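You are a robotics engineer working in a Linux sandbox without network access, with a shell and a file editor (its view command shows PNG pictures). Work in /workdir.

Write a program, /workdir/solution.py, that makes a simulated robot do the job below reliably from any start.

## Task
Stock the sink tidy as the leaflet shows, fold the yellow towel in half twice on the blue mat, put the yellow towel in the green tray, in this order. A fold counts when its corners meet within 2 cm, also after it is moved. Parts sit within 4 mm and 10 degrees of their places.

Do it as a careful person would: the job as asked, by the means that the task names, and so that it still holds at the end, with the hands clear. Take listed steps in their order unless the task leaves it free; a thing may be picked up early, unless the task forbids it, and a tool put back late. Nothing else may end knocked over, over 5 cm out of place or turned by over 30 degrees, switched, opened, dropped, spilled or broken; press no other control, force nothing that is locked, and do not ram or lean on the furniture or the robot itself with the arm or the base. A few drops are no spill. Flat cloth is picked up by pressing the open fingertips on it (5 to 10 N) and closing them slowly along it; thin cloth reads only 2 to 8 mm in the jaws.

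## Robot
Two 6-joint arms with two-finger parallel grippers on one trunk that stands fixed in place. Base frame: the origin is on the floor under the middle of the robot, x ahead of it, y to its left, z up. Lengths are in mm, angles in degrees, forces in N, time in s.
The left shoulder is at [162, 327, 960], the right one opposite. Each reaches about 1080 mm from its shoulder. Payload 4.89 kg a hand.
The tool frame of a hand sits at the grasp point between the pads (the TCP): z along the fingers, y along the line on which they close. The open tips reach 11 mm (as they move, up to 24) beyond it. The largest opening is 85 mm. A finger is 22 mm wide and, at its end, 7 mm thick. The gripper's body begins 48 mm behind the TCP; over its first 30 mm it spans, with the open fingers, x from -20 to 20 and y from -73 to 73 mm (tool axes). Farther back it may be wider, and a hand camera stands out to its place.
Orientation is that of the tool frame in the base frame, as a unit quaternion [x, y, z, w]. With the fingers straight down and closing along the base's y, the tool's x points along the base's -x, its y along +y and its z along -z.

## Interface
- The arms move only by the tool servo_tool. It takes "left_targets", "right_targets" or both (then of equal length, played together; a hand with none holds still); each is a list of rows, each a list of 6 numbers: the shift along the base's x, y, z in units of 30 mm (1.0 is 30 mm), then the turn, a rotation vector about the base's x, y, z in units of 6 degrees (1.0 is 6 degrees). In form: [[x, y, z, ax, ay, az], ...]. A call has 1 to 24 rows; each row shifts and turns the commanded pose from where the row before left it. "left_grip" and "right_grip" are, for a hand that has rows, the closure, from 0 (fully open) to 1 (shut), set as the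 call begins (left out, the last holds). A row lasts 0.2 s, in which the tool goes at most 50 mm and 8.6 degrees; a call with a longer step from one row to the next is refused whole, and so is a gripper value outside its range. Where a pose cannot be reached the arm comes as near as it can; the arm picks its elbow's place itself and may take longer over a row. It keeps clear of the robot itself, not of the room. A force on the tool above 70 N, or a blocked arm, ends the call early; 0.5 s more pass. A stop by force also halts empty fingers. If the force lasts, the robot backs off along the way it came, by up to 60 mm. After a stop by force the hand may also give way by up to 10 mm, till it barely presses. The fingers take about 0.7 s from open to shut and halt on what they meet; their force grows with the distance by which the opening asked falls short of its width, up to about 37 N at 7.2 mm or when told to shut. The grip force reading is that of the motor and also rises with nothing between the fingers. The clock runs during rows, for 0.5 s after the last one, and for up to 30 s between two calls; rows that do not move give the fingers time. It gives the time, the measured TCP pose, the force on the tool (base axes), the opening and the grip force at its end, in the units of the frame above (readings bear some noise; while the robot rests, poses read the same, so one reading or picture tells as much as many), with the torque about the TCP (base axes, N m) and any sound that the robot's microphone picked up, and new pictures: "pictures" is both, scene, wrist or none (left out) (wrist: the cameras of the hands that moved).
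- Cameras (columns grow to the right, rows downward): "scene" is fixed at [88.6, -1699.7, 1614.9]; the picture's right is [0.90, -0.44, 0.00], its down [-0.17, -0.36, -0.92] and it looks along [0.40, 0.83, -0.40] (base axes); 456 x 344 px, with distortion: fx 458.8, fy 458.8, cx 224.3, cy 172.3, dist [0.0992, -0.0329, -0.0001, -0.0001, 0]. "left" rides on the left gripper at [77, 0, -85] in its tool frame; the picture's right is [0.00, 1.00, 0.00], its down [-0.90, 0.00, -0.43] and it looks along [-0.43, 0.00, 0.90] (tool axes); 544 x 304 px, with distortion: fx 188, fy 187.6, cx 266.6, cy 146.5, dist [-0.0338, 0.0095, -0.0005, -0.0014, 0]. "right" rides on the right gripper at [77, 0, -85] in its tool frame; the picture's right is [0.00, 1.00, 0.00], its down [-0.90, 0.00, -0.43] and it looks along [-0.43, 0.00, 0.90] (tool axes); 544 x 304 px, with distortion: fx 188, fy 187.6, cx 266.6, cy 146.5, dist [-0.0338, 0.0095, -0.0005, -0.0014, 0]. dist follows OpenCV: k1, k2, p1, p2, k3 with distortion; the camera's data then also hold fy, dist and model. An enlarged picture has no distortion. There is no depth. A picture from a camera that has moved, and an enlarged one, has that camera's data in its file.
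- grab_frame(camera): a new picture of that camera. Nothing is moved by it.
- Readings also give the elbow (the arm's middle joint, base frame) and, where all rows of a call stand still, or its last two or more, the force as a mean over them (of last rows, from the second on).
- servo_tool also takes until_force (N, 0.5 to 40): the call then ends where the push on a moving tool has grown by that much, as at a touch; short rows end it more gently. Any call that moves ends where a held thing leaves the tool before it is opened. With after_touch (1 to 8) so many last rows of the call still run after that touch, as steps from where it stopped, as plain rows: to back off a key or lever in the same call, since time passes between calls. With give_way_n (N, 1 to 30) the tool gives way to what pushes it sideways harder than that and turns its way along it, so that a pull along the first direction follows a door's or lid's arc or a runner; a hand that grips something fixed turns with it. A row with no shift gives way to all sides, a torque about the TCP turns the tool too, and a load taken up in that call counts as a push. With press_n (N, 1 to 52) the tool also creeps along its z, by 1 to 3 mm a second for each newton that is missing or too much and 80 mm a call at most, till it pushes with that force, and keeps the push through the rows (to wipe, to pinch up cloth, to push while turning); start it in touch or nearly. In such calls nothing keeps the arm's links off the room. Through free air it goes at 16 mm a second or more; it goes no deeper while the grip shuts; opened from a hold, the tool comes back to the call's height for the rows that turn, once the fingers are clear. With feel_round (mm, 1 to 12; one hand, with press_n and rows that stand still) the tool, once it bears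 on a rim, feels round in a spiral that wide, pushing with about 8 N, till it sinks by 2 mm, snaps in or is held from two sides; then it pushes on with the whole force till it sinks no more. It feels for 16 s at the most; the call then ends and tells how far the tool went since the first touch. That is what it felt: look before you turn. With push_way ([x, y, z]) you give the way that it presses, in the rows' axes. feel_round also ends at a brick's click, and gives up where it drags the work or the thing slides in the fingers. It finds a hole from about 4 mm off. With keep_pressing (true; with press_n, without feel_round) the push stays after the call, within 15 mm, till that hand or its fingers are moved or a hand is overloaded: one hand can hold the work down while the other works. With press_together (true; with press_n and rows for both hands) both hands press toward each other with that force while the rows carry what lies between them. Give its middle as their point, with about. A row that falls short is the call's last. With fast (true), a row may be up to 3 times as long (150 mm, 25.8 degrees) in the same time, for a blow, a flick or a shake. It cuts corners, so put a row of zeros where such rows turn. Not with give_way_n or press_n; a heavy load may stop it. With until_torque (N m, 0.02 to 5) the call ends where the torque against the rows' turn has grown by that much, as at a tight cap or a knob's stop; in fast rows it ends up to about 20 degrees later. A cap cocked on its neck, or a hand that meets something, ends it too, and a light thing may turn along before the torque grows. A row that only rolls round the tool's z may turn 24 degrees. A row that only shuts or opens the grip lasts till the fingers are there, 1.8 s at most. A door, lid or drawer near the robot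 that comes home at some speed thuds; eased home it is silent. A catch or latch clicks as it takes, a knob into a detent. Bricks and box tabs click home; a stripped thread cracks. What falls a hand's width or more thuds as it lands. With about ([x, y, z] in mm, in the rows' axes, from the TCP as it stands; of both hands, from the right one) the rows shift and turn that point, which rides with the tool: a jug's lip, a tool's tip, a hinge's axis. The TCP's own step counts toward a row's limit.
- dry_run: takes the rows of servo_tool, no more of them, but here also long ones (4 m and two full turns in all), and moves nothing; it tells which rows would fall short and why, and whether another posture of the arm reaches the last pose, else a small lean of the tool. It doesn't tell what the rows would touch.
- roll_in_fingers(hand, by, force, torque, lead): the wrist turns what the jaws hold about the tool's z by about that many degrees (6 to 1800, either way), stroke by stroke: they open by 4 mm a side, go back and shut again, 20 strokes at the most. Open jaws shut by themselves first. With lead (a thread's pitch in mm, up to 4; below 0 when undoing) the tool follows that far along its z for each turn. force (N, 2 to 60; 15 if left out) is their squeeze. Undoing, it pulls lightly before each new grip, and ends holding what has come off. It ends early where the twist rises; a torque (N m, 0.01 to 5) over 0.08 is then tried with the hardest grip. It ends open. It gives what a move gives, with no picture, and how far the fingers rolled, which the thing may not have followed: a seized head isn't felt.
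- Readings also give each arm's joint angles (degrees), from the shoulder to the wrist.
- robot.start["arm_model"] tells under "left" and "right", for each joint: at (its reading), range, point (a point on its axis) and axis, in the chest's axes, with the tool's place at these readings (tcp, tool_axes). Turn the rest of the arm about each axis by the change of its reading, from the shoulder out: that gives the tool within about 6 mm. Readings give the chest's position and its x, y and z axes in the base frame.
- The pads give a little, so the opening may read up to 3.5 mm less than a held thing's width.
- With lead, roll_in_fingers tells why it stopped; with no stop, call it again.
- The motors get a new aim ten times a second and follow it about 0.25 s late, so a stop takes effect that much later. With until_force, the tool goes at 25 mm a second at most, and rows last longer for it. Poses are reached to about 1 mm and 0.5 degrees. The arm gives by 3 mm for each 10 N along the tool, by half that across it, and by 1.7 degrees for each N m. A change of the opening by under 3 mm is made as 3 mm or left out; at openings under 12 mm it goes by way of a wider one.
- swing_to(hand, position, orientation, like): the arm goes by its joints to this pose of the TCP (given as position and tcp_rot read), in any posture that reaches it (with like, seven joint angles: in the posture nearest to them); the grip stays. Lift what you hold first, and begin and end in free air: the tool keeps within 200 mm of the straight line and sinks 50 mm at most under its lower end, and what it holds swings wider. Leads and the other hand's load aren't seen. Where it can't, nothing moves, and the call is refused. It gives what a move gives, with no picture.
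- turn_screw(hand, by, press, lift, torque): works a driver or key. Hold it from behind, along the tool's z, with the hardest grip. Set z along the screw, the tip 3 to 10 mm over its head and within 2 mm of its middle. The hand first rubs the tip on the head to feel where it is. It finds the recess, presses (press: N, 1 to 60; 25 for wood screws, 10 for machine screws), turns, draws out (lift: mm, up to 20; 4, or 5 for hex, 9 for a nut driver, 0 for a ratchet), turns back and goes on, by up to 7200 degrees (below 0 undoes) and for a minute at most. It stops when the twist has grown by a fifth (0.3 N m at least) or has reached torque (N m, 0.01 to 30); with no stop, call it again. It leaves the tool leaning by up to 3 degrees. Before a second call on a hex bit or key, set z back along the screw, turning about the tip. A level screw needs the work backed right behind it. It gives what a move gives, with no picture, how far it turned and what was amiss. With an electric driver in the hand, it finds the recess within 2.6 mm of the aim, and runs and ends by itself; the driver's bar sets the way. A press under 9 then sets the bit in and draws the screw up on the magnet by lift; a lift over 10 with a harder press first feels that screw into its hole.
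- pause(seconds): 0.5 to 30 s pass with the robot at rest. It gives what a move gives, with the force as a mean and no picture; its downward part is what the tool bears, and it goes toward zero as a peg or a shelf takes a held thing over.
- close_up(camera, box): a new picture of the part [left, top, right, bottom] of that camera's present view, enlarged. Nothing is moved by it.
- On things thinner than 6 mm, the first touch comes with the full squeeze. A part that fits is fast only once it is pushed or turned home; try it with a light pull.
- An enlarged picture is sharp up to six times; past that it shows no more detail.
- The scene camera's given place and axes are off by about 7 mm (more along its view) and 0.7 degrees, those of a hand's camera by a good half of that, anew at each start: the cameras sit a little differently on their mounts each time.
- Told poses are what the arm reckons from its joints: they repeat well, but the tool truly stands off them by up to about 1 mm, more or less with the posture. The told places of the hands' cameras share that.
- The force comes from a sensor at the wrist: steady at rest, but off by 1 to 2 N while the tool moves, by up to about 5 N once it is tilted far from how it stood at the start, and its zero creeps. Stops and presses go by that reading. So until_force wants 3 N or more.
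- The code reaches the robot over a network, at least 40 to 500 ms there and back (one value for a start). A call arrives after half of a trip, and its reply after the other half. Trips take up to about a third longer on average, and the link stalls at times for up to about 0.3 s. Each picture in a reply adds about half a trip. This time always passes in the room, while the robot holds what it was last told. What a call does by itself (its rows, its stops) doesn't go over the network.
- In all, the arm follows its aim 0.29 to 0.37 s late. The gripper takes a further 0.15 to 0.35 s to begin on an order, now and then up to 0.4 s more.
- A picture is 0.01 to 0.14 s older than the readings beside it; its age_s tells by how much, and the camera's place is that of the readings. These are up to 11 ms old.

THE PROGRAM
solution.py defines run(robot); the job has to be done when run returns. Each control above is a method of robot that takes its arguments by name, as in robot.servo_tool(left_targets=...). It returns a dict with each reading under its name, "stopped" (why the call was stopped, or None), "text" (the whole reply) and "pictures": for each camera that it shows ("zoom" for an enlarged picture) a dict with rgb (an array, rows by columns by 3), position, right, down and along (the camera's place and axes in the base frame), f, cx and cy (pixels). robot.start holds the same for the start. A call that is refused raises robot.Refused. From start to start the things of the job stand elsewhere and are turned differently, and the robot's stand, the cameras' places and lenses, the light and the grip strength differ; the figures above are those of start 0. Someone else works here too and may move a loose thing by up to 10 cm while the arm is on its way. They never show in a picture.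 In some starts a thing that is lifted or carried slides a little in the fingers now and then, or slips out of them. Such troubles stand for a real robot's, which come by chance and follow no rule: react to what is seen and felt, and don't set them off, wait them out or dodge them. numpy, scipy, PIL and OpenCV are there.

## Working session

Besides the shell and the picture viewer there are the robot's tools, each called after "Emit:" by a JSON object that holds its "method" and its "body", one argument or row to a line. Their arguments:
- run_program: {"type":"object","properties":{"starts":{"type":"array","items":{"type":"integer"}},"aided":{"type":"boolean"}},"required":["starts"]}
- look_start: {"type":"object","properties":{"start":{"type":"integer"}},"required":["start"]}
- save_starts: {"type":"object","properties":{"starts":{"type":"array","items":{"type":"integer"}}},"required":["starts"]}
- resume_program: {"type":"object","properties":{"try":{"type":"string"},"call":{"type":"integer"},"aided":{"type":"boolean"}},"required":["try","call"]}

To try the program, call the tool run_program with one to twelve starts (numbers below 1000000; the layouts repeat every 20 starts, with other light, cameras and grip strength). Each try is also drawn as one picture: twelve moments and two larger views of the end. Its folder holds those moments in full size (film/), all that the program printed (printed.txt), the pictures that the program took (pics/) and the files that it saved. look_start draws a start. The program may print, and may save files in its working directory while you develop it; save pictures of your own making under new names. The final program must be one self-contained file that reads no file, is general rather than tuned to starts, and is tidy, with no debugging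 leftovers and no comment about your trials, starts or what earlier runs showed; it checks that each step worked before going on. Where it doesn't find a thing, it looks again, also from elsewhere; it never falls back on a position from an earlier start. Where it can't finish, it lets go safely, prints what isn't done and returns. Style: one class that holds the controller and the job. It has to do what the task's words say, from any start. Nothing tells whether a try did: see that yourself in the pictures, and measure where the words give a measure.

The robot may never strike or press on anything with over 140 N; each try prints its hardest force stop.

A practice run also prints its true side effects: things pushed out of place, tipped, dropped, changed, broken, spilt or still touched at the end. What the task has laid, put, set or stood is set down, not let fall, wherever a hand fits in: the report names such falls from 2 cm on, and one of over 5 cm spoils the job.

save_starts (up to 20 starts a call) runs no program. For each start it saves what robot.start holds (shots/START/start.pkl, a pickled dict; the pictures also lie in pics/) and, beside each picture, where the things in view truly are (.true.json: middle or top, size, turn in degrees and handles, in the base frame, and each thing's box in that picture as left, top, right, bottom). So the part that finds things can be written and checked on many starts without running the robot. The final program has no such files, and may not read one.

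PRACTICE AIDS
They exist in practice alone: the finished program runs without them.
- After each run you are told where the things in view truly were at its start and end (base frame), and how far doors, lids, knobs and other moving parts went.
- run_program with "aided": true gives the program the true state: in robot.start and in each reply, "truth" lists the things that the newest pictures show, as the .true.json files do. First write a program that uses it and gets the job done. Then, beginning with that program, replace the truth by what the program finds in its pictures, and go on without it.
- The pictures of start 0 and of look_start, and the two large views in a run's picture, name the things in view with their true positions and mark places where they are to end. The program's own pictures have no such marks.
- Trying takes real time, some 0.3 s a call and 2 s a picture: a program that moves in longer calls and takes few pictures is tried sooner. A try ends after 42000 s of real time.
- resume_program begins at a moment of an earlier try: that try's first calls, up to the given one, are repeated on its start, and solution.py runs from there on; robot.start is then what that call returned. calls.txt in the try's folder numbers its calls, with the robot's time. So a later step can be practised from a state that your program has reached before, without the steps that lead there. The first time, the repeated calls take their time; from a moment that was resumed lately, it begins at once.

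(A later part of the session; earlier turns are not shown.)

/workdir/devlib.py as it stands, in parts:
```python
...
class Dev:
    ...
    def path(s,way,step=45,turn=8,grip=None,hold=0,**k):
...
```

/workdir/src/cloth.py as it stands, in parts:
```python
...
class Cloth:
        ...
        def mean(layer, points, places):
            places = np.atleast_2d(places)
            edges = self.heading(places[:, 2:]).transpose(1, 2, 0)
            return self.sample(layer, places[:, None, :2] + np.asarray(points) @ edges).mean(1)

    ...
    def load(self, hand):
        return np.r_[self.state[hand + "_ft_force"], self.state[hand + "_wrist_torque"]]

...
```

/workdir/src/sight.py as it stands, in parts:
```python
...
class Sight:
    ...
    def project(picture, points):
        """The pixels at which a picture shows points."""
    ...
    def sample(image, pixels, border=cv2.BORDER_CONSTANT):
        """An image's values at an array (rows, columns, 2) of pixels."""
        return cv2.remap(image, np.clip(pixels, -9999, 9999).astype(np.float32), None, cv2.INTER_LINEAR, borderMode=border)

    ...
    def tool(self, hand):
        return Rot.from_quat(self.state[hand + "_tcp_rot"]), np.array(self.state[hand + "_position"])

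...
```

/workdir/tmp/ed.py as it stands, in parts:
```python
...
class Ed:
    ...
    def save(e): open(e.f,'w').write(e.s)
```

```bash
cd /workdir; cat src/sight.py
```

```text
import cv2
from motion import *

# Colours as the hand cameras show them; several for one name cover shade and glare.
COLOURS = {
    "mat": [(105, 122, 130), (110, 140, 165), (62, 72, 72), (200, 220, 232)],
    "brown": [(108, 63, 43), (48, 27, 19), (165, 100, 72), (130, 92, 80)],
    "white": [(165, 146, 122), (95, 85, 72), (235, 228, 212), (190, 184, 175)],
    "wood": [(180, 128, 74), (120, 82, 46), (240, 190, 125)],
    "yellow": [(185, 145, 28), (110, 82, 10), (250, 222, 75)],
    "green": [(58, 115, 52), (28, 52, 18), (100, 150, 95)],
    "moss": [(56, 79, 59), (32, 46, 35), (100, 125, 100)],
    "blue": [(50, 75, 115), (28, 36, 55)],
    "pink": [(240, 150, 128), (165, 92, 78), (254, 195, 172), (225, 180, 168)],
    "black": [(34, 30, 28), (58, 56, 56)],
}
# The parts in the leaflet's order: colours, the ratio of width to length if it is a block, the profile
# (height, radius or half length), the height of the fingertips and the width in the grip, and its socket's
# place along the tidy and rim height.
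PARTS = {
    "bottle": (("green", "white"), None, [(2, 22), (38, 22), (68, 22), (86, 22), (104, 11), (120, 11), (120, 3), (128, 3)], 62, 44, 109.6, 37),
    "brush": (("wood",), None, [(0, 24.5), (22, 24.5), (23.5, 26), (30, 25), (33, 11), (43, 13), (49, 16.5), (61, 16)], 19, 49, 46.3, 21),
    "stopper": (("black",), None, [(1, 15.5), (10, 18), (10, 7), (32, 7)], 18, 14, -12.1, 21),
    "block": (("moss", "blue"), 2 / 3, [(0, 24), (41, 24)], 14.5, 48, -64.0, 22),
    "soap": (("pink",), 1 / 2, [(2, 23.5), (38, 23.5)], 19, 48, -115.0, 22),
}
FOOT = TABLE + 4
SEAT = FOOT + 7


class Sight:
    @staticmethod
    def project(picture, points):
        """The pixels at which a picture shows points."""
        seen = (np.asarray(points, float) - picture["position"]) @ np.c_[picture["right"], picture["down"], picture["along"]]
        depth = np.maximum(seen[..., 2], 1.0)
        x, y = seen[..., 0] / depth, seen[..., 1] / depth
        if picture.get("dist") is not None:
            k1, k2, p1, p2, k3 = picture["dist"]
            r2 = np.minimum(x * x + y * y, 4.0)
            gain = 1 + r2 * (k1 + r2 * (k2 + r2 * k3))
            x, y = x * gain + 2 * p1 * x * y + p2 * (r2 + 2 * x * x), y * gain + p1 * (r2 + 2 * y * y) + 2 * p2 * x * y
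        return np.stack([picture["f"] * x + picture["cx"], picture.get("fy", picture["f"]) * y + picture["cy"]], -1)

    @staticmethod
    def sample(image, pixels, border=cv2.BORDER_CONSTANT):
        """An image's values at an array (rows, columns, 2) of pixels."""
        return cv2.remap(image, np.clip(pixels, -9999, 9999).astype(np.float32), None, cv2.INTER_LINEAR, borderMode=border)

    @staticmethod
    def lines(*strokes, pitch=2.0):
        """Points along strokes (lists of corners), and the stroke's direction at each."""
        points, ways = [], []
        for stroke in strokes:
            stroke = np.asarray(stroke, float)
            for a, b in zip(stroke, stroke[1:]):
                length = max(np.linalg.norm(b - a), 1e-6)
                count = max(1, round(length / pitch))
                points += list(a + np.outer((np.arange(count) + 0.5) / count, b - a))
                ways += [(b - a) / length] * count
        return np.array(points), np.array(ways)

    @staticmethod
    def placed(points, places):
        """A thing's own points in the base frame, for each of its places [x, y, yaw]."""
        places = np.atleast_2d(places)
        c, s = np.cos(np.radians(places[:, 2:3])), np.sin(np.radians(places[:, 2:3]))
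        x, y, z = np.asarray(points, float).T
        return np.stack([places[:, :1] + c * x - s * y, places[:, 1:2] + s * x + c * y, 0 * c + z], -1)

    def contrast(self, picture, outline, put, tries, blur):
        """How well an outline (points, directions) lies on a picture's edges, seen with a blur of so many mm.
        put(points, tries) places the points for each row of parameters."""
        points, ways = outline
        pixels = self.project(picture, put(points, tries))
        middle = tries[[len(tries) // 2]]
        along = self.project(picture, put(points + ways, middle))[0] - self.project(picture, put(points, middle))[0]
        lengths = np.maximum(np.linalg.norm(along, axis=1), 1e-6)
        reach = max(1.0, blur * np.median(lengths))
        normals = reach * along[:, ::-1] * [1, -1] / lengths[:, None]
        soft = cv2.GaussianBlur(np.log(picture["rgb"].astype(np.float32) + 12), (0, 0), max(0.8, reach / 2))
        a, b = (self.sample(soft, pixels + side * normals, cv2.BORDER_REPLICATE) for side in (1, -1))
        return ((np.sqrt(np.linalg.norm(a - b, axis=-1) + 0.03) - 0.33) * self.sample(picture["clear"], pixels)).mean(1)

    def snap(self, picture, outline, put, start, spans):
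        """The parameters within about `spans` of `start` that lay an outline best on the edges, and its contrast."""
        steps = [np.linspace(-span, span, 7) if span else [0.0] for span in spans]
        grid = np.stack(np.meshgrid(*steps), -1).reshape(-1, len(spans))
        best = np.array(start, float)
        for shrink in 0.5 ** np.arange(int(np.log2(spans[0] / 0.2)) + 1):
            tries = best + grid * shrink
            scores = self.contrast(picture, outline, put, tries, spans[0] * shrink / 4)
            best = tries[np.argmax(scores)]
        return best, scores.max()

    def calibrate(self, hand):
        """Finds how the camera sits off its given place by where it shows the pads of the open fingers."""
        rot, tcp = self.tool(hand)
        inner = self.state[hand + "_finger_gap"] / 2 + 0.2
        strokes = []
        for y, thick in ((inner, 6.15), (-inner, -6.15)):
            strokes += [[(-11.35, y, -22), (-11.35, y, 4)], [(-5, y, 10.8), (5, y, 10.8)],
                        [(11.35, y + thick, -22), (11.35, y + thick, 4)]]
            strokes += [[(10, y + 0.25 * thick, 8.15), (10, y + 0.85 * thick, 8.15)]] * 5
        outline = self.lines(*strokes, pitch=1.0)
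        picture = self.look(hand, rot.apply([(15, 58, 20), (15, -58, 20), (0, 0, -45)]) + tcp, raw=True)

        def put(points, tries):
            seen = rot.apply(points) + tcp - picture["position"] - rot.apply(tries[:, :3])[:, None]
            return picture["position"] + seen - np.radians(tries[:, 3, None, None]) * np.cross(picture["along"], seen)

        rough, _ = self.snap(picture, outline, put, np.zeros(4), (11, 11, 11, 0))
        fit = self.snap(picture, outline, put, rough, (2, 2, 2, 1))
        self.mounts[hand] = max(self.mounts[hand], fit, key=lambda mount: mount[1])

    def tool(self, hand):
        return Rot.from_quat(self.state[hand + "_tcp_rot"]), np.array(self.state[hand + "_position"])

    def look(self, hand, points=None, raw=False):
        """A picture of that hand's camera, enlarged to show the points, with the camera's true place."""
        rot, tcp = self.tool(hand)
        if points is None:
            picture = self.robot.grab_frame(camera=hand)["pictures"][hand]
        else:
            lens = self.robot.start["pictures"][hand]
            then = Rot.from_quat(self.robot.start[hand + "_tcp_rot"]) * rot.inv()
            pixels = self.project(lens, then.apply(np.asarray(points) - tcp) + self.robot.start[hand + "_position"])
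            limit = lens["rgb"].shape[1::-1]
            low = np.clip(pixels.min(0) - 4, 0, np.subtract(limit, 30))
            high = np.clip(pixels.max(0) + 4, low + 30, limit)
            picture = self.robot.close_up(camera=hand, box=[int(v) for v in (*low, *high)])["pictures"]["zoom"]
        mount = np.zeros(4) if raw else self.mounts[hand][0]
        roll = Rot.from_rotvec(np.multiply(picture["along"], mount[3]), degrees=True)
        picture = dict(picture, position=picture["position"] + rot.apply(mount[:3]), hand=hand,
                       right=roll.apply(picture["right"]), down=roll.apply(picture["down"]),
                       clear=np.ones(picture["rgb"].shape[:2], np.float32))
        half = self.state[hand + "_finger_gap"] / 2
        tip = TIP + 1 - 13 * (half / 42.5) ** 2
        finger = [(12, half - 1, half + 8, tip), (14, half - 1, half + 19, tip - 12), (22, half - 1, half + 45, -45)]
        for side, levels in () if raw else ((1, finger), (-1, finger), (1, [(25, -85, 85, -38), (25, -85, 85, -65)])):
            corners = [(i * x, side * y, z) for x, *ys, z in levels for y in ys for i in (1, -1)]
            self.hide(picture, rot.apply(corners) + tcp)
        return picture

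    def hide(self, picture, corners):
        """Marks the part of a picture that a body with these corners covers."""
        cv2.fillConvexPoly(picture["clear"], cv2.convexHull(self.project(picture, corners).astype(np.int32)), 0.0)

    @staticmethod
    def shares(rgb):
        """For each colour's name, how surely each pixel has it."""
        def features(colour):
            level = np.log(np.asarray(colour, np.float32) + 10)
            return np.stack([1.5 * (level[..., 0] - level[..., 1]), level[..., 2] - level[..., 1], 0.25 * level.mean(-1)], -1)

        seen = features(cv2.GaussianBlur(rgb, (0, 0), 0.8))
        off = np.array([np.min([((seen - features(c)) ** 2).sum(-1) for c in shades], 0) for shades in COLOURS.values()])
        weights = np.exp(-(off - off.min(0)) / 0.008)
        return dict(zip(COLOURS, (weights / weights.sum(0)).astype(np.float32)))

    def tint(self, picture, names):
        if "shares" not in picture:
            picture["shares"] = self.shares(picture["rgb"] * self.gains[picture["hand"]])
        return picture["clear"] * sum(picture["shares"][name] for name in names)

    def balance(self, picture):
        """Takes a camera's colour cast from how it shows the mat."""
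        mat = picture["rgb"][self.tint(picture, ["mat"]) > 0.8]
        if len(mat) > 5000:
            gains = COLOURS["mat"][0] / np.median(mat, 0)
            self.gains[picture["hand"]] = (gains / gains.mean()).astype(np.float32)
            del picture["shares"]

    @staticmethod
    def ring(z, radius, ratio=None, middle=0.0):
        """The corners of a level circle, or of a rectangle that lies across the x axis."""
        if ratio:
            return np.array([(middle + i * ratio * radius, j * radius, z) for i, j in ((1, 1), (1, -1), (-1, -1), (-1, 1), (1, 1))])
        angles = np.linspace(0, 2 * np.pi, 25)
        return np.c_[middle + radius * np.cos(angles), radius * np.sin(angles), z + 0 * angles]

    def search(self, picture, colours, inside, outside, near, reach, turns, least=1.0):
        """The place [x, y, yaw] on the mat about `near` where points `inside` show the colours and those `outside`
        don't. The share `least` of them should be in view."""
        layers = np.dstack([cv2.GaussianBlur(self.tint(picture, colours), (0, 0), 1.5), picture["clear"]])
        steps = np.arange(-reach, reach + 1, 4.0)
        best, score = None, -np.inf
        for turn in turns:
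            tries = near + np.stack(np.meshgrid(steps, steps, [turn]), -1).reshape(-1, 3)
            a, b = (self.sample(layers, self.project(picture, self.placed(points, tries))).mean(1) for points in (inside, outside))
            scores = a[:, 0] / np.maximum(a[:, 1], least) - b[:, 0] / np.maximum(b[:, 1], 0.2)
            scores[np.abs((tries[:, :2] - self.origin) @ self.back - 205) > 215] = -1
            if scores.max() > score:
                best, score = tries[np.argmax(scores)], scores.max()
        return best, score

    def part_outline(self, name, place, eye, foot):
        """Those edges of a part that are seen from `eye`, in the part's own frame."""
        ratio, profile = PARTS[name][1:3]
        eye = Rot.from_euler("z", -place[2], degrees=True).apply(eye - [*place[:2], 0])
        strokes = [self.ring(foot + z, r, ratio) for z, r in profile]
        if ratio:
            strokes += list(np.stack(strokes, 1)[:4])
        else:
            across = self.unit([eye[1], -eye[0], 0])
            strokes += [[side * r * across + [0, 0, foot + z] for z, r in profile] for side in (1, -1)]
        points, ways = self.lines(*strokes, pitch=2.5)
        rays = points + np.linspace(0.004, 0.6, 120)[:, None, None] * (eye - points)
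        x, y, z = np.abs(rays).transpose(2, 0, 1)
        out = np.maximum(x / ratio, y) if ratio else np.hypot(x, y)
        seen = (out > np.interp(z - foot, *np.transpose(profile), right=-1) - 0.3).all(0)
        return points[seen], ways[seen]

    def find_part(self, picture, name, near, reach, foot=FOOT):
        """The place [x, y, yaw] of an upright part, or None."""
        colours, ratio, profile = PARTS[name][:3]
        wide = max(r for _, r in profile)
        top = max(z for z, r in profile if r == wide)
        levels = (12, 78) if name == "bottle" else (top,)
        inside = np.vstack([self.ring(foot + z, wide * k, ratio)[:-1:1 if ratio else 3] for z in levels for k in (0.5, 0.85)])
        outside = self.lines(*[self.ring(foot + z, wide + 9, ratio) for z in levels], pitch=9)[0][::1 if ratio else 2]
        turns = np.arange(-80, 91, 10) if ratio and reach > 20 else [0]
        place, score = self.search(picture, colours[:1], inside, outside, near, reach, turns)
        for span in (8, 2):
            outline = self.part_outline(name, place, picture["position"], foot)
            place, contrast = self.snap(picture, outline, self.placed, place, (span, span, 1.5 * span if ratio else 0))
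        return place if score + contrast > (0.5 if name == "bottle" else 0.7) else None

    def tidy_outline(self):
        strokes = [self.ring(FOOT + 5, 34, 141 / 34)]
        for _, ratio, profile, _, _, middle, rim in PARTS.values():
            wide = max(r for _, r in profile)
            for extra in (1.4, 4.7):
                strokes.append(self.ring(FOOT + rim, wide + extra, ratio and (wide * ratio + extra) / (wide + extra), middle))
        return self.lines(*strokes, pitch=3)

    def find_tidy(self, picture, near):
        """The place [x, y, yaw] of the tidy, with its x towards the bottle's socket, or None."""
        inside = np.array([(x, y, FOOT + 5) for x in np.linspace(-132, 132, 12) for y in (-28, 28)])
        outside = self.lines(self.ring(FOOT + 5, 42, 3.55), pitch=24)[0]
        place, score = self.search(picture, ("white",), inside, outside, near, 150, np.arange(-88, 90, 4), 0.8)
        outline = self.tidy_outline()
        along, across, turn = (a.reshape(-1, 1) for a in np.meshgrid(np.arange(-110, 111, 2), np.arange(-6, 7, 2), [-1.5, 0, 1.5]))
        shifts = np.c_[along * self.heading(place[2]) + across * self.heading(place[2] + 90), turn]
        fits = []
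        for flip in (0, 180):
            tries = place + shifts + [0, 0, flip]
            rough = tries[np.argmax(self.contrast(picture, outline, self.placed, tries, 1.2))]
            fits.append(self.snap(picture, outline, self.placed, rough, (3, 3, 1.5)))
        place, contrast = max(fits, key=lambda fit: fit[1])
        return place if score > 0.3 and contrast > 0.15 else None

    def view(self, hand, spot, height, yaw, gap=85.0):
        """Points a hand's camera at a spot on the table, with the fingertips about so high above it."""
        leans = np.arange(-24.0, 60, 4)[:, None] * self.unit(np.subtract(spot[:2], [60, 420 * SIDE[hand]]))
        poses = np.c_[np.tile([*spot[:2], TABLE + height, yaw], (len(leans), 1)), leans]
        rots = self.rotation(poses)
        eye, ray = rots.apply([77, 0, -109]), rots.apply([-0.258, 0, 0.966])
        poses[:, :2] -= eye[:, :2] + ray[:, :2] * ((height + eye[:, 2]) / np.maximum(-ray[:, 2], 0.3))[:, None]
        free, slack = self.room(hand, poses, gap)
        other = np.tile(self.where(OTHER[hand]), (len(poses), 1))
        apart = self.apart(*((poses, other) if hand == "left" else (other, poses)), gap)
        cost = np.degrees(np.arccos(-ray[:, 2])) + np.linalg.norm(leans, axis=1)
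        cost += 4 * np.maximum(0, 20 - np.min([free, slack, apart], 0))
        self.travel(hand, poses[np.argmin(cost)], gap)

    def survey(self):
        """Looks over the table from high up and maps its colours. Finds the mat and the two trays on it."""
        cell, corner = 4.0, np.array([100.0, -1100.0])
        grid = np.dstack([*np.meshgrid(np.arange(330) * cell + corner[0], np.arange(520) * cell + corner[1]),
                          np.full((520, 330), TABLE)])
        names = (["mat"], ["green", "moss"], ["brown", "pink"])
        total, weight = np.zeros((*grid.shape[:2], len(names) + 1)), np.zeros((*grid.shape[:2], 1))
        self.move({hand: [np.r_[self.where(hand)[:2], 1120, self.where(hand)[3:]]] for hand in HANDS}, gap=85)
        for count, (x, y, lean) in enumerate(((530, -50, -10), (660, -50, 18), (640, 200, 10), (640, -300, 10))):
            self.move({hand: [self.pose((x, y + 250 * SIDE[hand]), 1130, 0, (lean, 0))] for hand in HANDS}, rest=1)
            for hand in HANDS:
                if count == 0:
                    self.calibrate(hand)
                picture = self.look(hand)
                self.balance(picture)
                layers = np.dstack([self.tint(picture, colours) for colours in names] + [picture["rgb"].mean(-1, np.float32)])
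                pixels = self.project(picture, grid)
                share = (self.sample(picture["clear"], pixels) / np.linalg.norm((grid - picture["position"]) / 500, axis=-1) ** 4)[..., None]
                seen = self.sample(layers, pixels)
                seen[..., 1] = np.minimum(seen[..., 1], self.sample(layers, self.project(picture, grid + 26 * UP))[..., 1])
                total += share * seen
                weight += share
            mat, green, brown, light = np.moveaxis(total / np.maximum(weight, 1e-9), -1, 0)
            box = self.patch(self.within_mat(mat > 0.5, grid), grid, 1500, join=True)
            if count == 0 or box is None:
                continue
            middle, angle, (long, wide) = box
            along, across = self.heading(angle), self.heading(angle + 90)
            u, v = (grid[..., :2] - middle) @ along, (grid[..., :2] - middle) @ across
            on_mat = (np.abs(u) < long / 2 + 10) & (np.abs(v) < wide / 2 + 10)
            trays = [self.patch(cv2.dilate(colour * on_mat, np.ones((2, 2))) > 0.5, grid, 500) for colour in (green, brown)]
            if all(trays):
                break
        else:
            raise Trouble("the mat with its two trays was not found")
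        beyond = [light[(np.abs(u) < long / 2) & (np.abs(side * v - wide / 2 - 130) < 80) & (weight[..., 0] > 0)] for side in (1, -1)]
        side = middle @ across if abs(middle @ across) > 400 else np.median(beyond[0]) - np.median(beyond[1])
        self.back = across * np.sign(side)
        self.aside = np.array([-self.back[1], self.back[0]])
        self.origin = middle - self.back * wide / 2
        for k, (depth, height) in enumerate(((425, 60), (450, 120), (480, 190), (510, 270))):
            self.blocks[k] = (self.origin + self.back * (depth + 150), self.bearing(self.back), (300, 1200), TABLE + height)
        self.blocks["green tray"] = (*trays[0], TABLE + 28)
        self.blocks["brown tray"] = (*trays[1], TABLE + 12)

    def within_mat(self, mask, grid):
        """That part of a map's mask which a frame of the mat's size holds most of."""
        edges, best = np.arange(-1800, 1800, 4.0), np.zeros_like(mask)
        for angle in range(180):
            inside = mask
            for way, size in ((self.heading(angle + 90), 488), (self.heading(angle), 980)):
                run = grid[..., :2] @ way
                start = edges[np.convolve(np.histogram(run[inside], edges)[0], np.ones(size // 4), "valid").argmax()]
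                inside = inside & (run >= start) & (run < start + size)
            best = inside if inside.sum() > best.sum() else best
        return best

    @staticmethod
    def patch(mask, grid, least, join=False):
        """The rectangle (middle, direction, size) round a map's largest patch, or round all that are large."""
        mask = cv2.morphologyEx(mask.astype(np.uint8), cv2.MORPH_OPEN, np.ones((3, 3)))
        _, labels, stats, _ = cv2.connectedComponentsWithStats(mask)
        areas = np.r_[0, stats[1:, cv2.CC_STAT_AREA]]
        if areas.max() < least:
            return None
        chosen = areas >= (areas.max() / 20 if join else areas.max())
        middle, size, angle = cv2.minAreaRect(grid[chosen[labels]][:, :2].astype(np.float32))
        return np.array(middle), angle + 90 * (size[1] > size[0]), (max(size), min(size))
```

```bash
cd /workdir; cat src/tidy.py; cat dev6.py; cat solution.py; cat tmp/cs.sh
```

```text
from sight import *


class Tidy:
    def socket(self, name):
        return np.r_[self.tidy[:2] + PARTS[name][5] * self.heading(self.tidy[2]), self.tidy[2]]

    def note_part(self, name, place, foot=FOOT):
        ratio, profile = PARTS[name][1:3]
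        wide = 2 * max(r for _, r in profile)
        self.parts[name] = place
        self.blocks[name] = (place[:2], place[2], (wide * (ratio or 0.9), wide * (1 if ratio else 0.9)), foot + profile[-1][0])

    def note_tidy(self, place):
        self.tidy = place
        self.blocks["tidy"] = (place[:2], place[2], (282, 64), FOOT + 22)
        self.blocks["tall socket"] = (self.socket("bottle")[:2], place[2], (50, 50), FOOT + 37)

    def overview(self, hand, stocked):
        """Finds the tidy and the parts that are not yet in it."""
        middle, angle = self.blocks["brown tray"][:2]
        yaw = min((angle + 180 * k for k in range(-2, 3)), key=lambda a: abs(a - self.bearing(self.back)))
        for shift, height in ((0, 280), (-50, 350), (50, 350)):
            self.view(hand, middle + shift * self.heading(yaw), height, yaw)
            self.calibrate(hand)
            picture = self.look(hand, self.ring(FOOT, 230) + [*middle, 0])
            tidy = self.find_tidy(picture, np.r_[middle, yaw])
            if tidy is None:
                continue
            self.note_tidy(tidy)
            places = {name: self.find_part(picture, name, np.r_[middle, tidy[2]], 250) for name in PARTS if name not in stocked}
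            for name, place in places.items():
                if place is not None:
                    self.note_part(name, place)
            if all(place is not None for place in places.values()):
                return
        raise Trouble("the tidy or one of its parts was not found")

    def grip_pose(self, name, place, turn, pitch, foot=FOOT):
        yaw = place[2] + turn
        q = self.pose(place, foot + PARTS[name][3] + 10 + 5 * np.sin(np.radians(pitch)), yaw, pitch * self.heading(yaw))
        q[:3] += 10 * self.rotation(q).apply(UP)
        return q

    def plan_grip(self, name, hands):
        """The hand, its turn against the part and its pitch that best reach both the part and its socket."""
        ratio, width = PARTS[name][1], PARTS[name][4]
        self.blocks.pop(name, None)
        place, socket = self.parts[name], self.socket(name)
        place[2] = socket[2] + ((place[2] - socket[2] + 90) % 180 - 90 if ratio else 0)
        plans = []
        for hand in hands:
            for turn in range(-360, 361, 180 if ratio else 30):
                for pitch in range(0, 37, 6):
                    poses = np.array([self.grip_pose(name, spot, turn, pitch, FOOT + rise)
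                                      for spot, rises in ((place, (0, 75)), (socket, (7, 75))) for rise in rises])
                    free, slack = self.room(hand, poses, width + 14)
                    cost = pitch + 3 * max(0, 15 - slack.min()) + 3 * max(0, 6 - free.min()) + abs(poses[0, 3] - self.where(hand)[3]) / 12
                    plans.append((cost + 12 * (turn % 180 > 0), hand, turn, pitch))
        self.note_part(name, place)
        return min(plans)

    def see_socket(self, name, picture):
        """Sights the tidy anew, from close above a socket."""
        socket = self.socket(name)
        points, ways = self.tidy_outline()
        points = points - [PARTS[name][5], 0, 0]
        seen = self.sample(picture["clear"], self.project(picture, self.placed(points, socket)))[0] > 0.5
        place, contrast = self.snap(picture, (points[seen], ways[seen]), self.placed, socket, (4, 4, 0.4))
        if contrast < 0.17 or np.linalg.norm((place - socket)[:2]) > 6.5:
            raise Trouble("the tidy is no longer where it was")
        self.note_tidy(np.r_[place[:2] - PARTS[name][5] * self.heading(place[2]), place[2]])

    def close_look(self, hand, place):
        return self.look(hand, np.vstack([self.ring(z, 65) + [*place[:2], 0] for z in (FOOT, FOOT + 60)]))

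    def take(self, name, hand):
        """Grips a part. Returns the turn and the pitch of the hand."""
        _, _, profile, height, width, _, _ = PARTS[name]
        opening = width + 18
        for _ in range(4):
            _, _, turn, pitch = self.plan_grip(name, [hand])
            aim = self.parts[name]
            self.travel(hand, self.grip_pose(name, aim, turn, pitch, FOOT + profile[-1][0] - height + 14), opening)
            place = self.find_part(self.close_look(hand, aim), name, aim, 12)
            if place is None:
                raise Trouble(f"the {name} is no longer where it was")
            self.note_part(name, place)
            if np.linalg.norm((place - aim)[:2]) < 6:
                break
        else:
            raise Trouble(f"the {name} could not be sighted")
        del self.blocks[name]
        goal = self.grip_pose(name, place, turn, pitch)
        self.move({hand: [np.r_[goal[:2], self.where(hand)[2] - 8, goal[3:]]]})
        self.must(self.move({hand: [goal]}, step=5, until_force=8))
        self.jaws([hand], width - (11 if name == "block" else 7), rows=7)
        if self.state[hand + "_finger_gap"] > width + 3 or self.state[hand + "_grasp_force"] < 3:
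            raise Trouble(f"the {name} was not gripped")
        return turn, pitch

    def carry(self, name, hand, turn, pitch, start, end):
        """Carries a gripped part low over the other things, from one place to above another."""
        footprint = self.lines(self.ring(0, max(r for _, r in PARTS[name][2]), PARTS[name][1]), pitch=8)[0]
        under = self.placed(footprint, np.linspace(start, end, 20))
        high = FOOT + PARTS[name][6] + 9
        while self.distance(under + high * UP).min() < 7:
            high += 4
        self.must(self.move({hand: [self.grip_pose(name, spot, turn, pitch, high) for spot in (start, end)]}, step=25, rest=1))

    def lower(self, hand, goal):
        """Lowers a gripped part till it stands. Returns how far above its goal that is."""
        if not self.move({hand: [goal + [0, 0, 22, 0, 0, 0]]}, step=8, until_force=5):
            self.move({hand: [goal - [0, 0, 2, 0, 0, 0]]}, step=3, until_force=4)
        return self.where(hand)[2] - goal[2]

    def insert(self, name, hand, goal):
        """Lowers a part into its socket, and feels for the way in where it lands on the rim."""
        rim = PARTS[name][6] - 12
        self.move({hand: [np.r_[goal[:2], self.where(hand)[2], goal[3:]]]})
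        if self.lower(hand, goal) > rim:
            self.servo(**{hand + "_targets": STILL * 3}, press_n=8, feel_round=5, push_way=[0, 0, -1])
            if self.where(hand)[2] - goal[2] > rim:
                raise Trouble(f"the {name} does not go into its socket")

    def leave(self, name, hand):
        _, _, profile, height, width, _, _ = PARTS[name]
        self.jaws([hand], width + 10)
        self.move({hand: [self.where(hand) + [0, 0, profile[-1][0] - height + 16, 0, 0, 0]]}, step=25, rest=1)

    def put(self, name, hand, turn, pitch):
        """Sets the gripped part into its socket, or back where it stood if that fails."""
        held = self.state[hand + "_finger_gap"]
        self.carry(name, hand, turn, pitch, self.parts[name], self.socket(name))
        if self.state[hand + "_finger_gap"] < held - 3 or self.state[hand + "_grasp_force"] < 2:
            raise Trouble(f"the {name} slipped out of the fingers")
        try:
            picture = self.close_look(hand, self.socket(name))
            foot = FOOT + self.where(hand)[2] - self.grip_pose(name, self.tidy, turn, pitch)[2]
            body = np.vstack([self.ring(foot + z, r + 2, PARTS[name][1]) for z, r in PARTS[name][2]])
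            self.hide(picture, self.placed(body, self.socket(name))[0])
            self.see_socket(name, picture)
            self.insert(name, hand, self.grip_pose(name, self.socket(name), turn, pitch, SEAT))
        except Trouble:
            self.carry(name, hand, turn, pitch, self.socket(name), self.parts[name])
            self.lower(hand, self.grip_pose(name, self.parts[name], turn, pitch, TABLE))
            raise
        finally:
            self.leave(name, hand)

    def seated(self, name, hand):
        picture = self.close_look(hand, self.socket(name))
        place = self.find_part(picture, name, self.socket(name), 12, SEAT)
        return place is not None and np.linalg.norm((place - self.socket(name))[:2]) < 9

    def stock_tidy(self):
        middle = self.blocks["brown tray"][0]
        hand = "left" if self.back[0] > 0.5 or self.back[1] < 0 else "right"
        self.park(OTHER[hand])
        self.overview(hand, [])
        stocked = []
        for name in PARTS:
            for attempt in range(4):
                try:
                    if attempt:
                        self.overview(hand, stocked)
                    self.put(name, hand, *self.take(name, hand))
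                    if self.seated(name, hand):
                        break
                except Trouble as trouble:
                    print(trouble)
                    self.jaws([hand], PARTS[name][4] + 18)
            else:
                raise Trouble(f"the {name} is not in the tidy")
            self.note_part(name, self.socket(name), SEAT)
            stocked.append(name)
        self.park(hand)
"""cloth logging harness: uses truth only for printing"""
from dev5 import *
from cloth import *
from devlib import index
class CLog(Log):
    C=None
    def wf(s,p):
        p=np.atleast_2d(p); d=p[:,:2]-s.spot(0); return np.c_[d@s.back,d@s.aside,p[:,2:3]-741]
    def corners(s):
        t=[t for t in s.truth or [] if t['name']=='yellow towel']
        if t: s.C=np.array(t[0]['own_corners']); s.op=t[0]['lies_open']; return s.C
    def peek(s,tag,p=None,half=230):
        if p is None: im=s.robot.grab_frame(camera='scene')['pictures']['scene']
        else:
            S=s.robot.start['pictures'].get('scene') or s.robot.grab_frame(camera='scene')['pictures']['scene']; u=s.project(S,np.array(p,float)); r=half*S['f']/np.linalg.norm(np.array(p)-S['position'])
            b=np.clip([u[0]-r,u[1]-r,u[0]+r,u[1]+r],0,[455,343,455,343]); im=s.robot.close_up(camera='scene',box=[int(x) for x in b])['pictures']['zoom']
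        s.k+=1; cv2.imwrite(f'{s.k:03d}_{tag}.png',im['rgb'][:,:,::-1]); c=s.corners()
        if c is not None: s.say('PEEK',tag,I(s.wf(c)),s.op)
        return c
    def intool(s,h,c):
        q=s.where(h); return I(s.rotation(q).inv().apply(c-q[:3]))
    def find_corners(s,p,m,half):
        r=super().find_corners(p,m,half); c=s.corners(); o=[]
        for sc,pl in r[:3]:
            if c is None: o.append((round(float(sc),2),)); continue
            d=np.linalg.norm(c[:,:2]-pl[:2],axis=1); i=d.argmin(); o.append((round(float(sc),2),f'c{i}',round(d[i]),int(c[i,2]-741),I(pl[2:]-s.bearing(s.back))))
        s.say('CORN',sys._getframe(1).f_code.co_name,o,'c2',c is not None and I(s.wf(c[2])[0])); return r
    def servo(s,**o):
        r=super().servo(**o)
        if 'press_n' in o:
            L=sys._getframe(2).f_locals
            s.say('   press',r['t'],[R1([s.where(h)[2]-TABLE,s.where(h)[4:]@L['grips'][h][1],r[h+'_finger_gap'],r[h+'_ft_force'][2],L['imbalance'](h)]) for h in L['grips']] if 'imbalance' in L else '')
        return r
    def pinch(s,grips,stages):
        r=super().pinch(grips,stages); s.say('PINCH',stages,{h[0]:(I(s.wf(s.where(h))[0]),I(s.where(h)[3:]),s.state[h+'_finger_gap']) for h in grips},'t',s.state['t'],'call',s.calls); return r
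    def held(s,c,hands): return [(h[0],int(i),s.intool(h,c[i])) for h in hands for i in range(4) if np.linalg.norm(c[i]-s.where(h)[:3])<45]
    def glide(s,poses,way,path,**k):
        super().glide(poses,way,path,**k); who=sys._getframe(1).f_code.co_name
        if who=='lay_forward' and path==[(0,417)] or who=='lay':
            c=s.peek(who+('_hang' if path[-1][1]>100 else '_down'),[*s.spot(50),780] if len(poses)>1 else s.where(next(iter(poses)))[:3]-[0,0,60],300 if len(poses)>1 else 200); s.say('HELD',c is not None and s.held(c,poses),'t',s.state['t'],'call',s.calls)
    def find_end(s,hand,near,way,side,reach):
        r=super().find_end(hand,near,way,side,reach); c=s.corners(); f=sys._getframe(1)
        while f.f_code.co_name in('sight_ends','<dictcomp>'): f=f.f_back
        p=near if r is None else r[0]
        s.say('END',f.f_code.co_name,hand[0],r is not None and (I(s.wf(p)[0]),round(r[1])),c is not None and [(i,I(s.wf(c[i])[0]-[*s.wf(p)[0],0])) for i in range(4) if np.linalg.norm(c[i,:2]-p)<60 and c[i,2]<775]); return r

    def find_tip(s,hand,near,way,reach=40,chord=22):
        r=super().find_tip(hand,near,way,reach,chord); c=s.corners(); who=sys._getframe(1).f_code.co_name; who=sys._getframe(2).f_code.co_name if who=='sight_ends' else who
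        p=near if r is None else r[0]
        s.say('TIP',who,hand[0],r is not None and (I(s.wf(p)[0]),round(s.near_turn(r[1]-s.bearing(s.back),0)),round(r[2])),c is not None and [(i,I(s.wf(c[i])[0]-[*s.wf(p)[0],0])) for i in range(4) if np.linalg.norm(c[i,:2]-p)<60 and c[i,2]<785]); return r

    def stretch(s,hand,shift):
        f0=[s.state[h+'_ft_force'] for h in HANDS]; r=super().stretch(hand,shift); f1=[s.state[h+'_ft_force'] for h in HANDS]; c=s.peek('taut',(s.where('left')+s.where('right'))[:3]/2-[0,0,190])
        s.say('TAUT',round(r),R1((np.array(f1)-f0)[:,:2]@s.unit(shift)),c is not None and [(int(i),s.intool(h,c[i])) for h in HANDS for i in [np.linalg.norm(c-s.where(h)[:3],axis=1).argmin()]]); return r

    def find_outline(s,hand,middle,reach,whole=False):
        o=super().find_outline(hand,middle,reach,whole); c=s.corners(); who=sys._getframe(1).f_code.co_name
        if c is not None and who not in('find_tip','find_end'):
            D=lambda i,j: round(np.linalg.norm(c[i]-c[j]))
            s.say('SHEET',who,I(s.wf(c)),s.op,'d12,d03',D(1,2),D(0,3),'spread',max(D(i,j) for i in range(4) for j in range(4)),'t',s.state['t'],'call',s.calls)
        return o
    def lies_at(s,hand,spot):
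        r=super().lies_at(hand,spot); c=s.corners(); s.say('LIES',r,{h[0]:s.state[h+'_finger_gap'] for h in HANDS},c is not None and I(s.wf(c)),'t',s.state['t'],'call',s.calls); return r
    def find_tray(s,hand):
        b=s.blocks['green tray']; super().find_tray(hand); a=s.blocks['green tray']; t=s.T.get('linen tray')
        s.say('TRAY',[(I(x[0]-t['top'][:2]),round((x[1]-t['yaw'])%180-90,1),I(x[2])) for x in (b,a)] if t else (b,a))
    def shot(s,tag,h):
        rot,tcp=s.tool(h); z=Sight.look(s,h,rot.apply([(55,80,60),(55,-80,60),(-10,70,-15),(-10,-70,-15)])+tcp)
        s.k+=1; cv2.imwrite(f'{s.k:03d}_{tag}.png',z['rgb'][::-1,::-1,::-1]); c=s.corners()
        s.say('SHOT',tag,c is not None and I(s.wf(c)),c is not None and s.held(c,[h]),s.state[h+'_finger_gap'],I(s.wf(s.where(h))[0]),'t',s.state['t'],'call',s.calls)
    def scoop(s,hand,goal):
        try: return super().scoop(hand,goal)
        finally: s.shot('scoop',hand)
    def find_brink(s,p):
        o=s.spot(0); super().find_brink(p); s.say('BRINK',R1(o),R1(s.spot(0)),round(s.bearing(s.back),1),round(float(s.ct),2))
    def find_quad(s,*a):
        r=super().find_quad(*a); s.say('QUAD',sys._getframe(1).f_code.co_name,[I([*s.wf(p)[0],min(r[2][k],99)]) for k,p in r[1].items()]); return r
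    def find_lane(s,c):
        super().find_lane(c); s.say('LANE',I(s.spot(140)))
import sys; sys.path.insert(0,'/workdir')
from dev6 import *
class Job(CLog,Motion,Sight,Tidy,Cloth): pass
def run(robot):
    j=Job(); j.setup(robot); k=index()
    sag,drag=[(35,45),(55,45),(45,15)][k%3]
    j.variant=dict(turn=-45,nest=3,depth=20,short=0,sag=sag,drag=drag); print(j.variant); j.say('VAR',j.variant)
    try:
        j.survey(); b=j.blocks['brown tray']; j.blocks['things']=(b[0],b[1],(300,150),812)
        j.fold_towel()
    except Exception as e:
        j.say('FAIL',repr(e)[:80],traceback.format_exc()[-900:]); print('FAIL',repr(e)[:90]); j.peek('fail')
#!/bin/bash
# cs.sh RUN pattern
for d in /workdir/runs/$1_start*; do echo "== ${d##*start}"; grep -E "^($2)" $d/log.txt | sed 's/, /,/g' | cut -c1-${3:-200}; done
```

```bash
cd /workdir; ls runs/061_start295 runs/061_start295/pics | head -40; ls shots | head -30; cat tmp/sv.py; cat dev5.py | head -80
```

```text
runs/061_start295:
001_calibratel.pkl
002_surveyl.pkl
003_calibrater.pkl
004_surveyr.pkl
005_surveyl.pkl
006_surveyr.pkl
007_surveyl.pkl
008_surveyr.pkl
009_surveyl.pkl
010_surveyr.pkl
011_fail.png
calls.txt
film
film.png
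log.txt
pics
printed.txt
solution.py

runs/061_start295/pics:
000_left.json
000_left.png
000_right.json
000_right.png
000_scene.json
000_scene.png
003_zoom.json
003_zoom.png
004_left.json
004_left.png
005_zoom.json
005_zoom.png
007_right.json
007_right.png
009_left.json
009_left.png
010_right.json
010_right.png
013_left.json
0
1
10
11
12
13
14
15
16
17
18
19
2
3
4
5
6
7
8
9
# replays survey offline from saved pictures
import sys; sys.path[:0]=['/workdir','/workdir/src']
from cloth import *
import glob,pickle
class V(Motion,Sight,Cloth):
    def move(s,*a,**k): pass
    def where(s,h): return np.zeros(6)
    def calibrate(s,h): pass
    def look(s,h): 
        p=dict(pickle.load(open(s.F.pop(0),'rb'))['pic']); p.pop('shares',None); return p
    def patch(s,mask,grid,least,**k):
        if least==1500: s.M=mask
        return Sight.patch(mask,grid,least,**k)
T=[]
for g in sys.argv[1:]:
  for d in sorted(glob.glob('/workdir/runs/'+g)):
    v=V(); v.F=sorted(glob.glob(d+'/*_survey?.pkl')); v.blocks={}; v.gains={h:np.ones(3,np.float32) for h in HANDS}
    if not v.F: continue
    try: v.survey(); print(d[-12:],round(v.bearing(v.back),1),v.origin.round(),[np.round(v.blocks[k][0]).tolist() for k in('green tray','brown tray')])
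    except Exception as e: print(d[-12:],repr(e))
    im=(v.M*255).astype(np.uint8)[::2,::2].copy(); cv2.putText(im,d[-3:],(3,12),0,.42,128,1); T.append(im)
T+=[0*T[0]]*(-len(T)%8); cv2.imwrite('/workdir/tmp/m.png',np.vstack([np.hstack(T[i:i+8]) for i in range(0,len(T),8)]))
"""logging harness: uses truth only for printing"""
import sys; sys.path[:0]=['/workdir','/workdir/src']
from tidy import *
import pickle,traceback
I=lambda a: np.round(a).astype(int).tolist()
R1=lambda a: np.round(a,1).tolist()
NM=dict(zip(PARTS,('small dish soap bottle','wooden palm brush','black sink stopper','blue scouring block','pink soap bar')))
class Spy:
    def __init__(s,robot,job): s.r=robot; s.job=job; s.start=robot.start; s.Refused=robot.Refused
    def __getattr__(s,k):
        def f(**a):
            r=getattr(s.r,k)(**a); s.job.calls+=1
            for t in r.get('truth') or []: s.job.T[t['name']]=t
            if r.get('truth') is not None and r.get('pictures'): s.job.truth=r['truth']
            if k=='servo_tool' and (r['stopped'] or 'feel_round' in a or 'sound' in r['text'] or 'reach' in r['text']):
                s.job.say('   !',r['t'],(r['stopped'] or '')[:70],[l[:200] for l in r['text'].split('\n') if not l.startswith(('left_','right_','t:','chest','left joints','right joints','stopped'))][:4])
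            return r
        return f
class Log:
    def setup(s,robot):
        s.calls=0; s.T={}; s.k=0; s.truth=None; s.log=open('log.txt','w'); s.robot=Spy(robot,s); s.state=dict(robot.start); s.blocks={}; s.parts={}; s.mounts={h:(np.zeros(4),-1) for h in HANDS}; s.gains={h:np.ones(3,np.float32) for h in HANDS}
    def say(s,*a): print(*a,file=s.log,flush=True)
    def look(s,hand,points=None,raw=False):
        p=super().look(hand,points,raw); s.k+=1; who=sys._getframe(1).f_code.co_name
        f=sys._getframe(1)
        while who in('close_look','look_down','find_outline','find_tip','sight_ends','find_end','lies_at','<dictcomp>'): f=f.f_back; who=f.f_code.co_name
        name=f'{s.k:03d}_{who}{hand[0]}'; p['name']=name
        pickle.dump({'pic':p,'state':{k:v for k,v in s.state.items() if k not in('pictures','arm_model')},'truth':s.truth,'me':{k:v for k,v in vars(s).items() if k in('back','aside','origin','blocks','tidy','parts','lane','gains','mounts')}},open(name+'.pkl','wb'))
        s.say(' pic',name,'call',s.calls); return p
    def move(s,ways,step=46,gap=None,**k):
        P=s.spread(ways,step); n=len(next(iter(P.values()))); g=gap if gap is not None else 30
        w=[(h[0],I([x.min() for x in s.room(h,P[h],g)])) for h in P]; ap=s.apart(*[P[h] if h in P else np.repeat(s.where(h)[None],n,0) for h in HANDS],g).min()
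        r=super().move(ways,step,gap,**k); e=R1([np.linalg.norm((s.where(h)-ways[h][-1])[:3]) for h in ways])
        s.say('  mv',sys._getframe(1).f_code.co_name,s.state['t'],{h[0]:I(ways[h][-1]) for h in ways},w,'ap',round(ap),'err',e,'gap',[s.state[h+'_finger_gap'] for h in HANDS],(r or '')[:40])
        return r
    def err(s,name,place,add=0):
        t=s.T.get(name)
        if t is None or place is None: return place if place is None else I(place)
        d=place[:2]-t['centre'][:2]; a=s.heading(s.T['white sink tidy']['yaw']+90) if 'white sink tidy' in s.T else np.array([1,0])
        return R1([d@a,d@[-a[1],a[0]],(place[2]-t['yaw']-90+90)%180-90])
    def find_part(s,picture,name,near,reach,foot=FOOT):
        r=super().find_part(picture,name,near,reach,foot); s.say('   part',name,s.err(NM[name],r),'score',round(float(s.sc),2),round(float(s.ct),2)); return r
    def find_tidy(s,*a):
        r=super().find_tidy(*a); s.say('   tidy',s.err('white sink tidy',r),'score',round(float(s.sc),2),round(float(s.ct),2)); return r
    def see_socket(s,name,picture):
        try: super().see_socket(name,picture)
        finally:
            t=s.T.get('white sink tidy'); a=s.heading(t['yaw']+90); d=s.socket(name)[:2]-t['centre'][:2]
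            s.say('   socket',name,R1([d@a-PARTS[name][5],d@[-a[1],a[0]],(s.tidy[2]-t['yaw'])%180-90]),round(float(s.ct),2))
    def search(s,*a):
        r=super().search(*a); s.sc=r[1]; return r
    def survey(s):
        super().survey(); s.say('survey back',np.round(s.back,3),'origin',I(s.origin),{k:(I(v[0]),round(v[1]),I(v[2])) for k,v in s.blocks.items() if isinstance(k,str)},'')
    def take(s,name,hand):
        r=super().take(name,hand); s.say('TOOK',name,r,s.state[hand+'_finger_gap'],s.state[hand+'_grasp_force']); return r
    def jaws(s,hands,gap,rows=1):
        super().jaws(hands,gap,rows); s.say('  jaws',gap,[(s.state[h+'_finger_gap'],s.state[h+'_grasp_force']) for h in hands])
    def bias(s):
        s.nb=getattr(s,'nb',0)+1; b=3*s.heading(s.nb*100); s.say('BIAS',R1(b)); return np.r_[b,0,0,0,0]
    def seated(s,name,hand):
        r=super().seated(name,hand); t=s.T.get(NM[name]); w=s.T.get('white sink tidy')
        if t and w:
            a=s.heading(w['yaw']+90); d=np.array(t['centre'][:2])-w['centre'][:2]; s.say('SEATED',name,r,R1([d@a-PARTS[name][5],d@[-a[1],a[0]]]),t['foot_top_z'],t['tilt'],'t',s.state['t'])
        return r
    def snap(s,*a):
        r=super().snap(*a); s.ct=r[1]; return r
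    def calibrate(s,hand):
        super().calibrate(hand); s.say('   mount',hand,R1(s.mounts[hand][0]),round(float(s.mounts[hand][1]),2),round(float(s.ct),2))
```

```bash
cd /workdir; cat > tmp/wb.py <<'E'
import sys; sys.path[:0]=['/workdir','/workdir/src']
from cloth import *
import glob,pickle
class V(Motion,Sight,Cloth): pass
v=V(); seen=set(); R=[]
for d in sorted(glob.glob('/workdir/runs/*_start*'))[::-1]:
    n=d.split('start')[1]
    if n in seen or not glob.glob(d+'/*_survey?.pkl'): continue
    F=sorted(glob.glob(d+'/*.pkl')); last=pickle.load(open(F[-1],'rb'))['me']
    if 'gains' not in last: continue
    seen.add(n)
    for h in HANDS:
        f=sorted(glob.glob(d+f'/*_survey{h[0]}.pkl'))
        if not f: continue
        D=pickle.load(open(f[0],'rb')); p=D['pic']; v.state=D['state']; rot,tcp=v.tool(h)
        pts=np.array([(11.4,s*(42.7+y),z) for s in(1,-1) for y in (2,3,4) for z in np.arange(-20,5,2.)])
        pts2=np.array([(x,s*42.7,z) for s in(1,-1) for x in np.arange(-8,9,2.) for z in np.arange(-20,5,2.)])
        pts3=np.array([(12,s*y,z) for s in(1,-1) for y in np.arange(46,56,2.) for z in np.arange(-45,-28,2.)])
        c=[np.mean(v.sample(p['rgb'].astype(np.float32),v.project(p,rot.apply(q)+tcp)[None])[0],0) for q in (pts,pts2,pts3)]
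        g=np.log(last['gains'][h]); L=lambda c: np.log(c[[0,2]]/c[1])
        R.append([int(n),h=='left',*(-(g[[0,2]]-g[1])),*L(c[0]),*L(c[1]),*L(c[2]),c[0][1],c[1][1],c[2][1]])
R=np.array(R); np.save('/workdir/tmp/wb.npy',R); np.set_printoptions(precision=2,suppress=True,linewidth=200)
print(len(R),'cast range',R[:,2:4].min(0),R[:,2:4].max(0),R[:,2:4].std(0))
for k in (4,6,8): e=R[:,k:k+2]-R[:,2:4]; print(k,np.median(e,0),e.std(0),np.abs(e-np.median(e,0)).max(0))
print(R[np.argsort(R[:,2]-R[:,3])][[0,1,2,3,-4,-3,-2,-1]]); print(R[R[:,0]==295])
E
python3 tmp/wb.py
```

```text
196 cast range [-0.12 -0.08] [0.1  0.11] [0.04 0.03]
4 [ 0.09 -0.1 ] [0.03 0.03] [0.36 0.22]
6 [ 0.08 -0.14] [0.04 0.04] [0.35 0.19]
8 [ 0.11 -0.15] [0.04 0.05] [0.31 0.16]
[[140.     0.    -0.12   0.09  -0.03  -0.01  -0.09  -0.06  -0.02  -0.03  55.81  33.11  21.35]
 [130.     1.    -0.11   0.11  -0.02  -0.    -0.02   0.03  -0.01  -0.03  75.04  46.06  33.88]
 [144.     1.    -0.12   0.09  -0.03  -0.05  -0.05  -0.02  -0.03  -0.1   65.74  41.24  34.11]
 [144.     0.    -0.11   0.08  -0.04  -0.02  -0.09  -0.06  -0.06  -0.01  66.76  49.04  30.6 ]
 [167.     1.     0.06  -0.06   0.12  -0.13   0.14  -0.15   0.14  -0.16  83.79  40.3   34.31]
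 [160.     1.     0.08  -0.04   0.14  -0.12   0.16  -0.12   0.17  -0.16 105.2   50.65  41.43]
 [216.     1.     0.07  -0.05   0.15  -0.11   0.19  -0.16   0.18  -0.16  82.32  34.62  35.74]
 [178.     0.     0.1   -0.05   0.17  -0.13   0.2   -0.17   0.23  -0.19  69.16  34.27  22.91]]
[[295.     1.    -0.    -0.     0.25  -0.24   0.28  -0.28   0.28  -0.31  80.63  54.99  35.16]
 [295.     0.     0.    -0.03   0.08  -0.14   0.05  -0.18   0.09  -0.18  72.94  48.68  30.07]]
```

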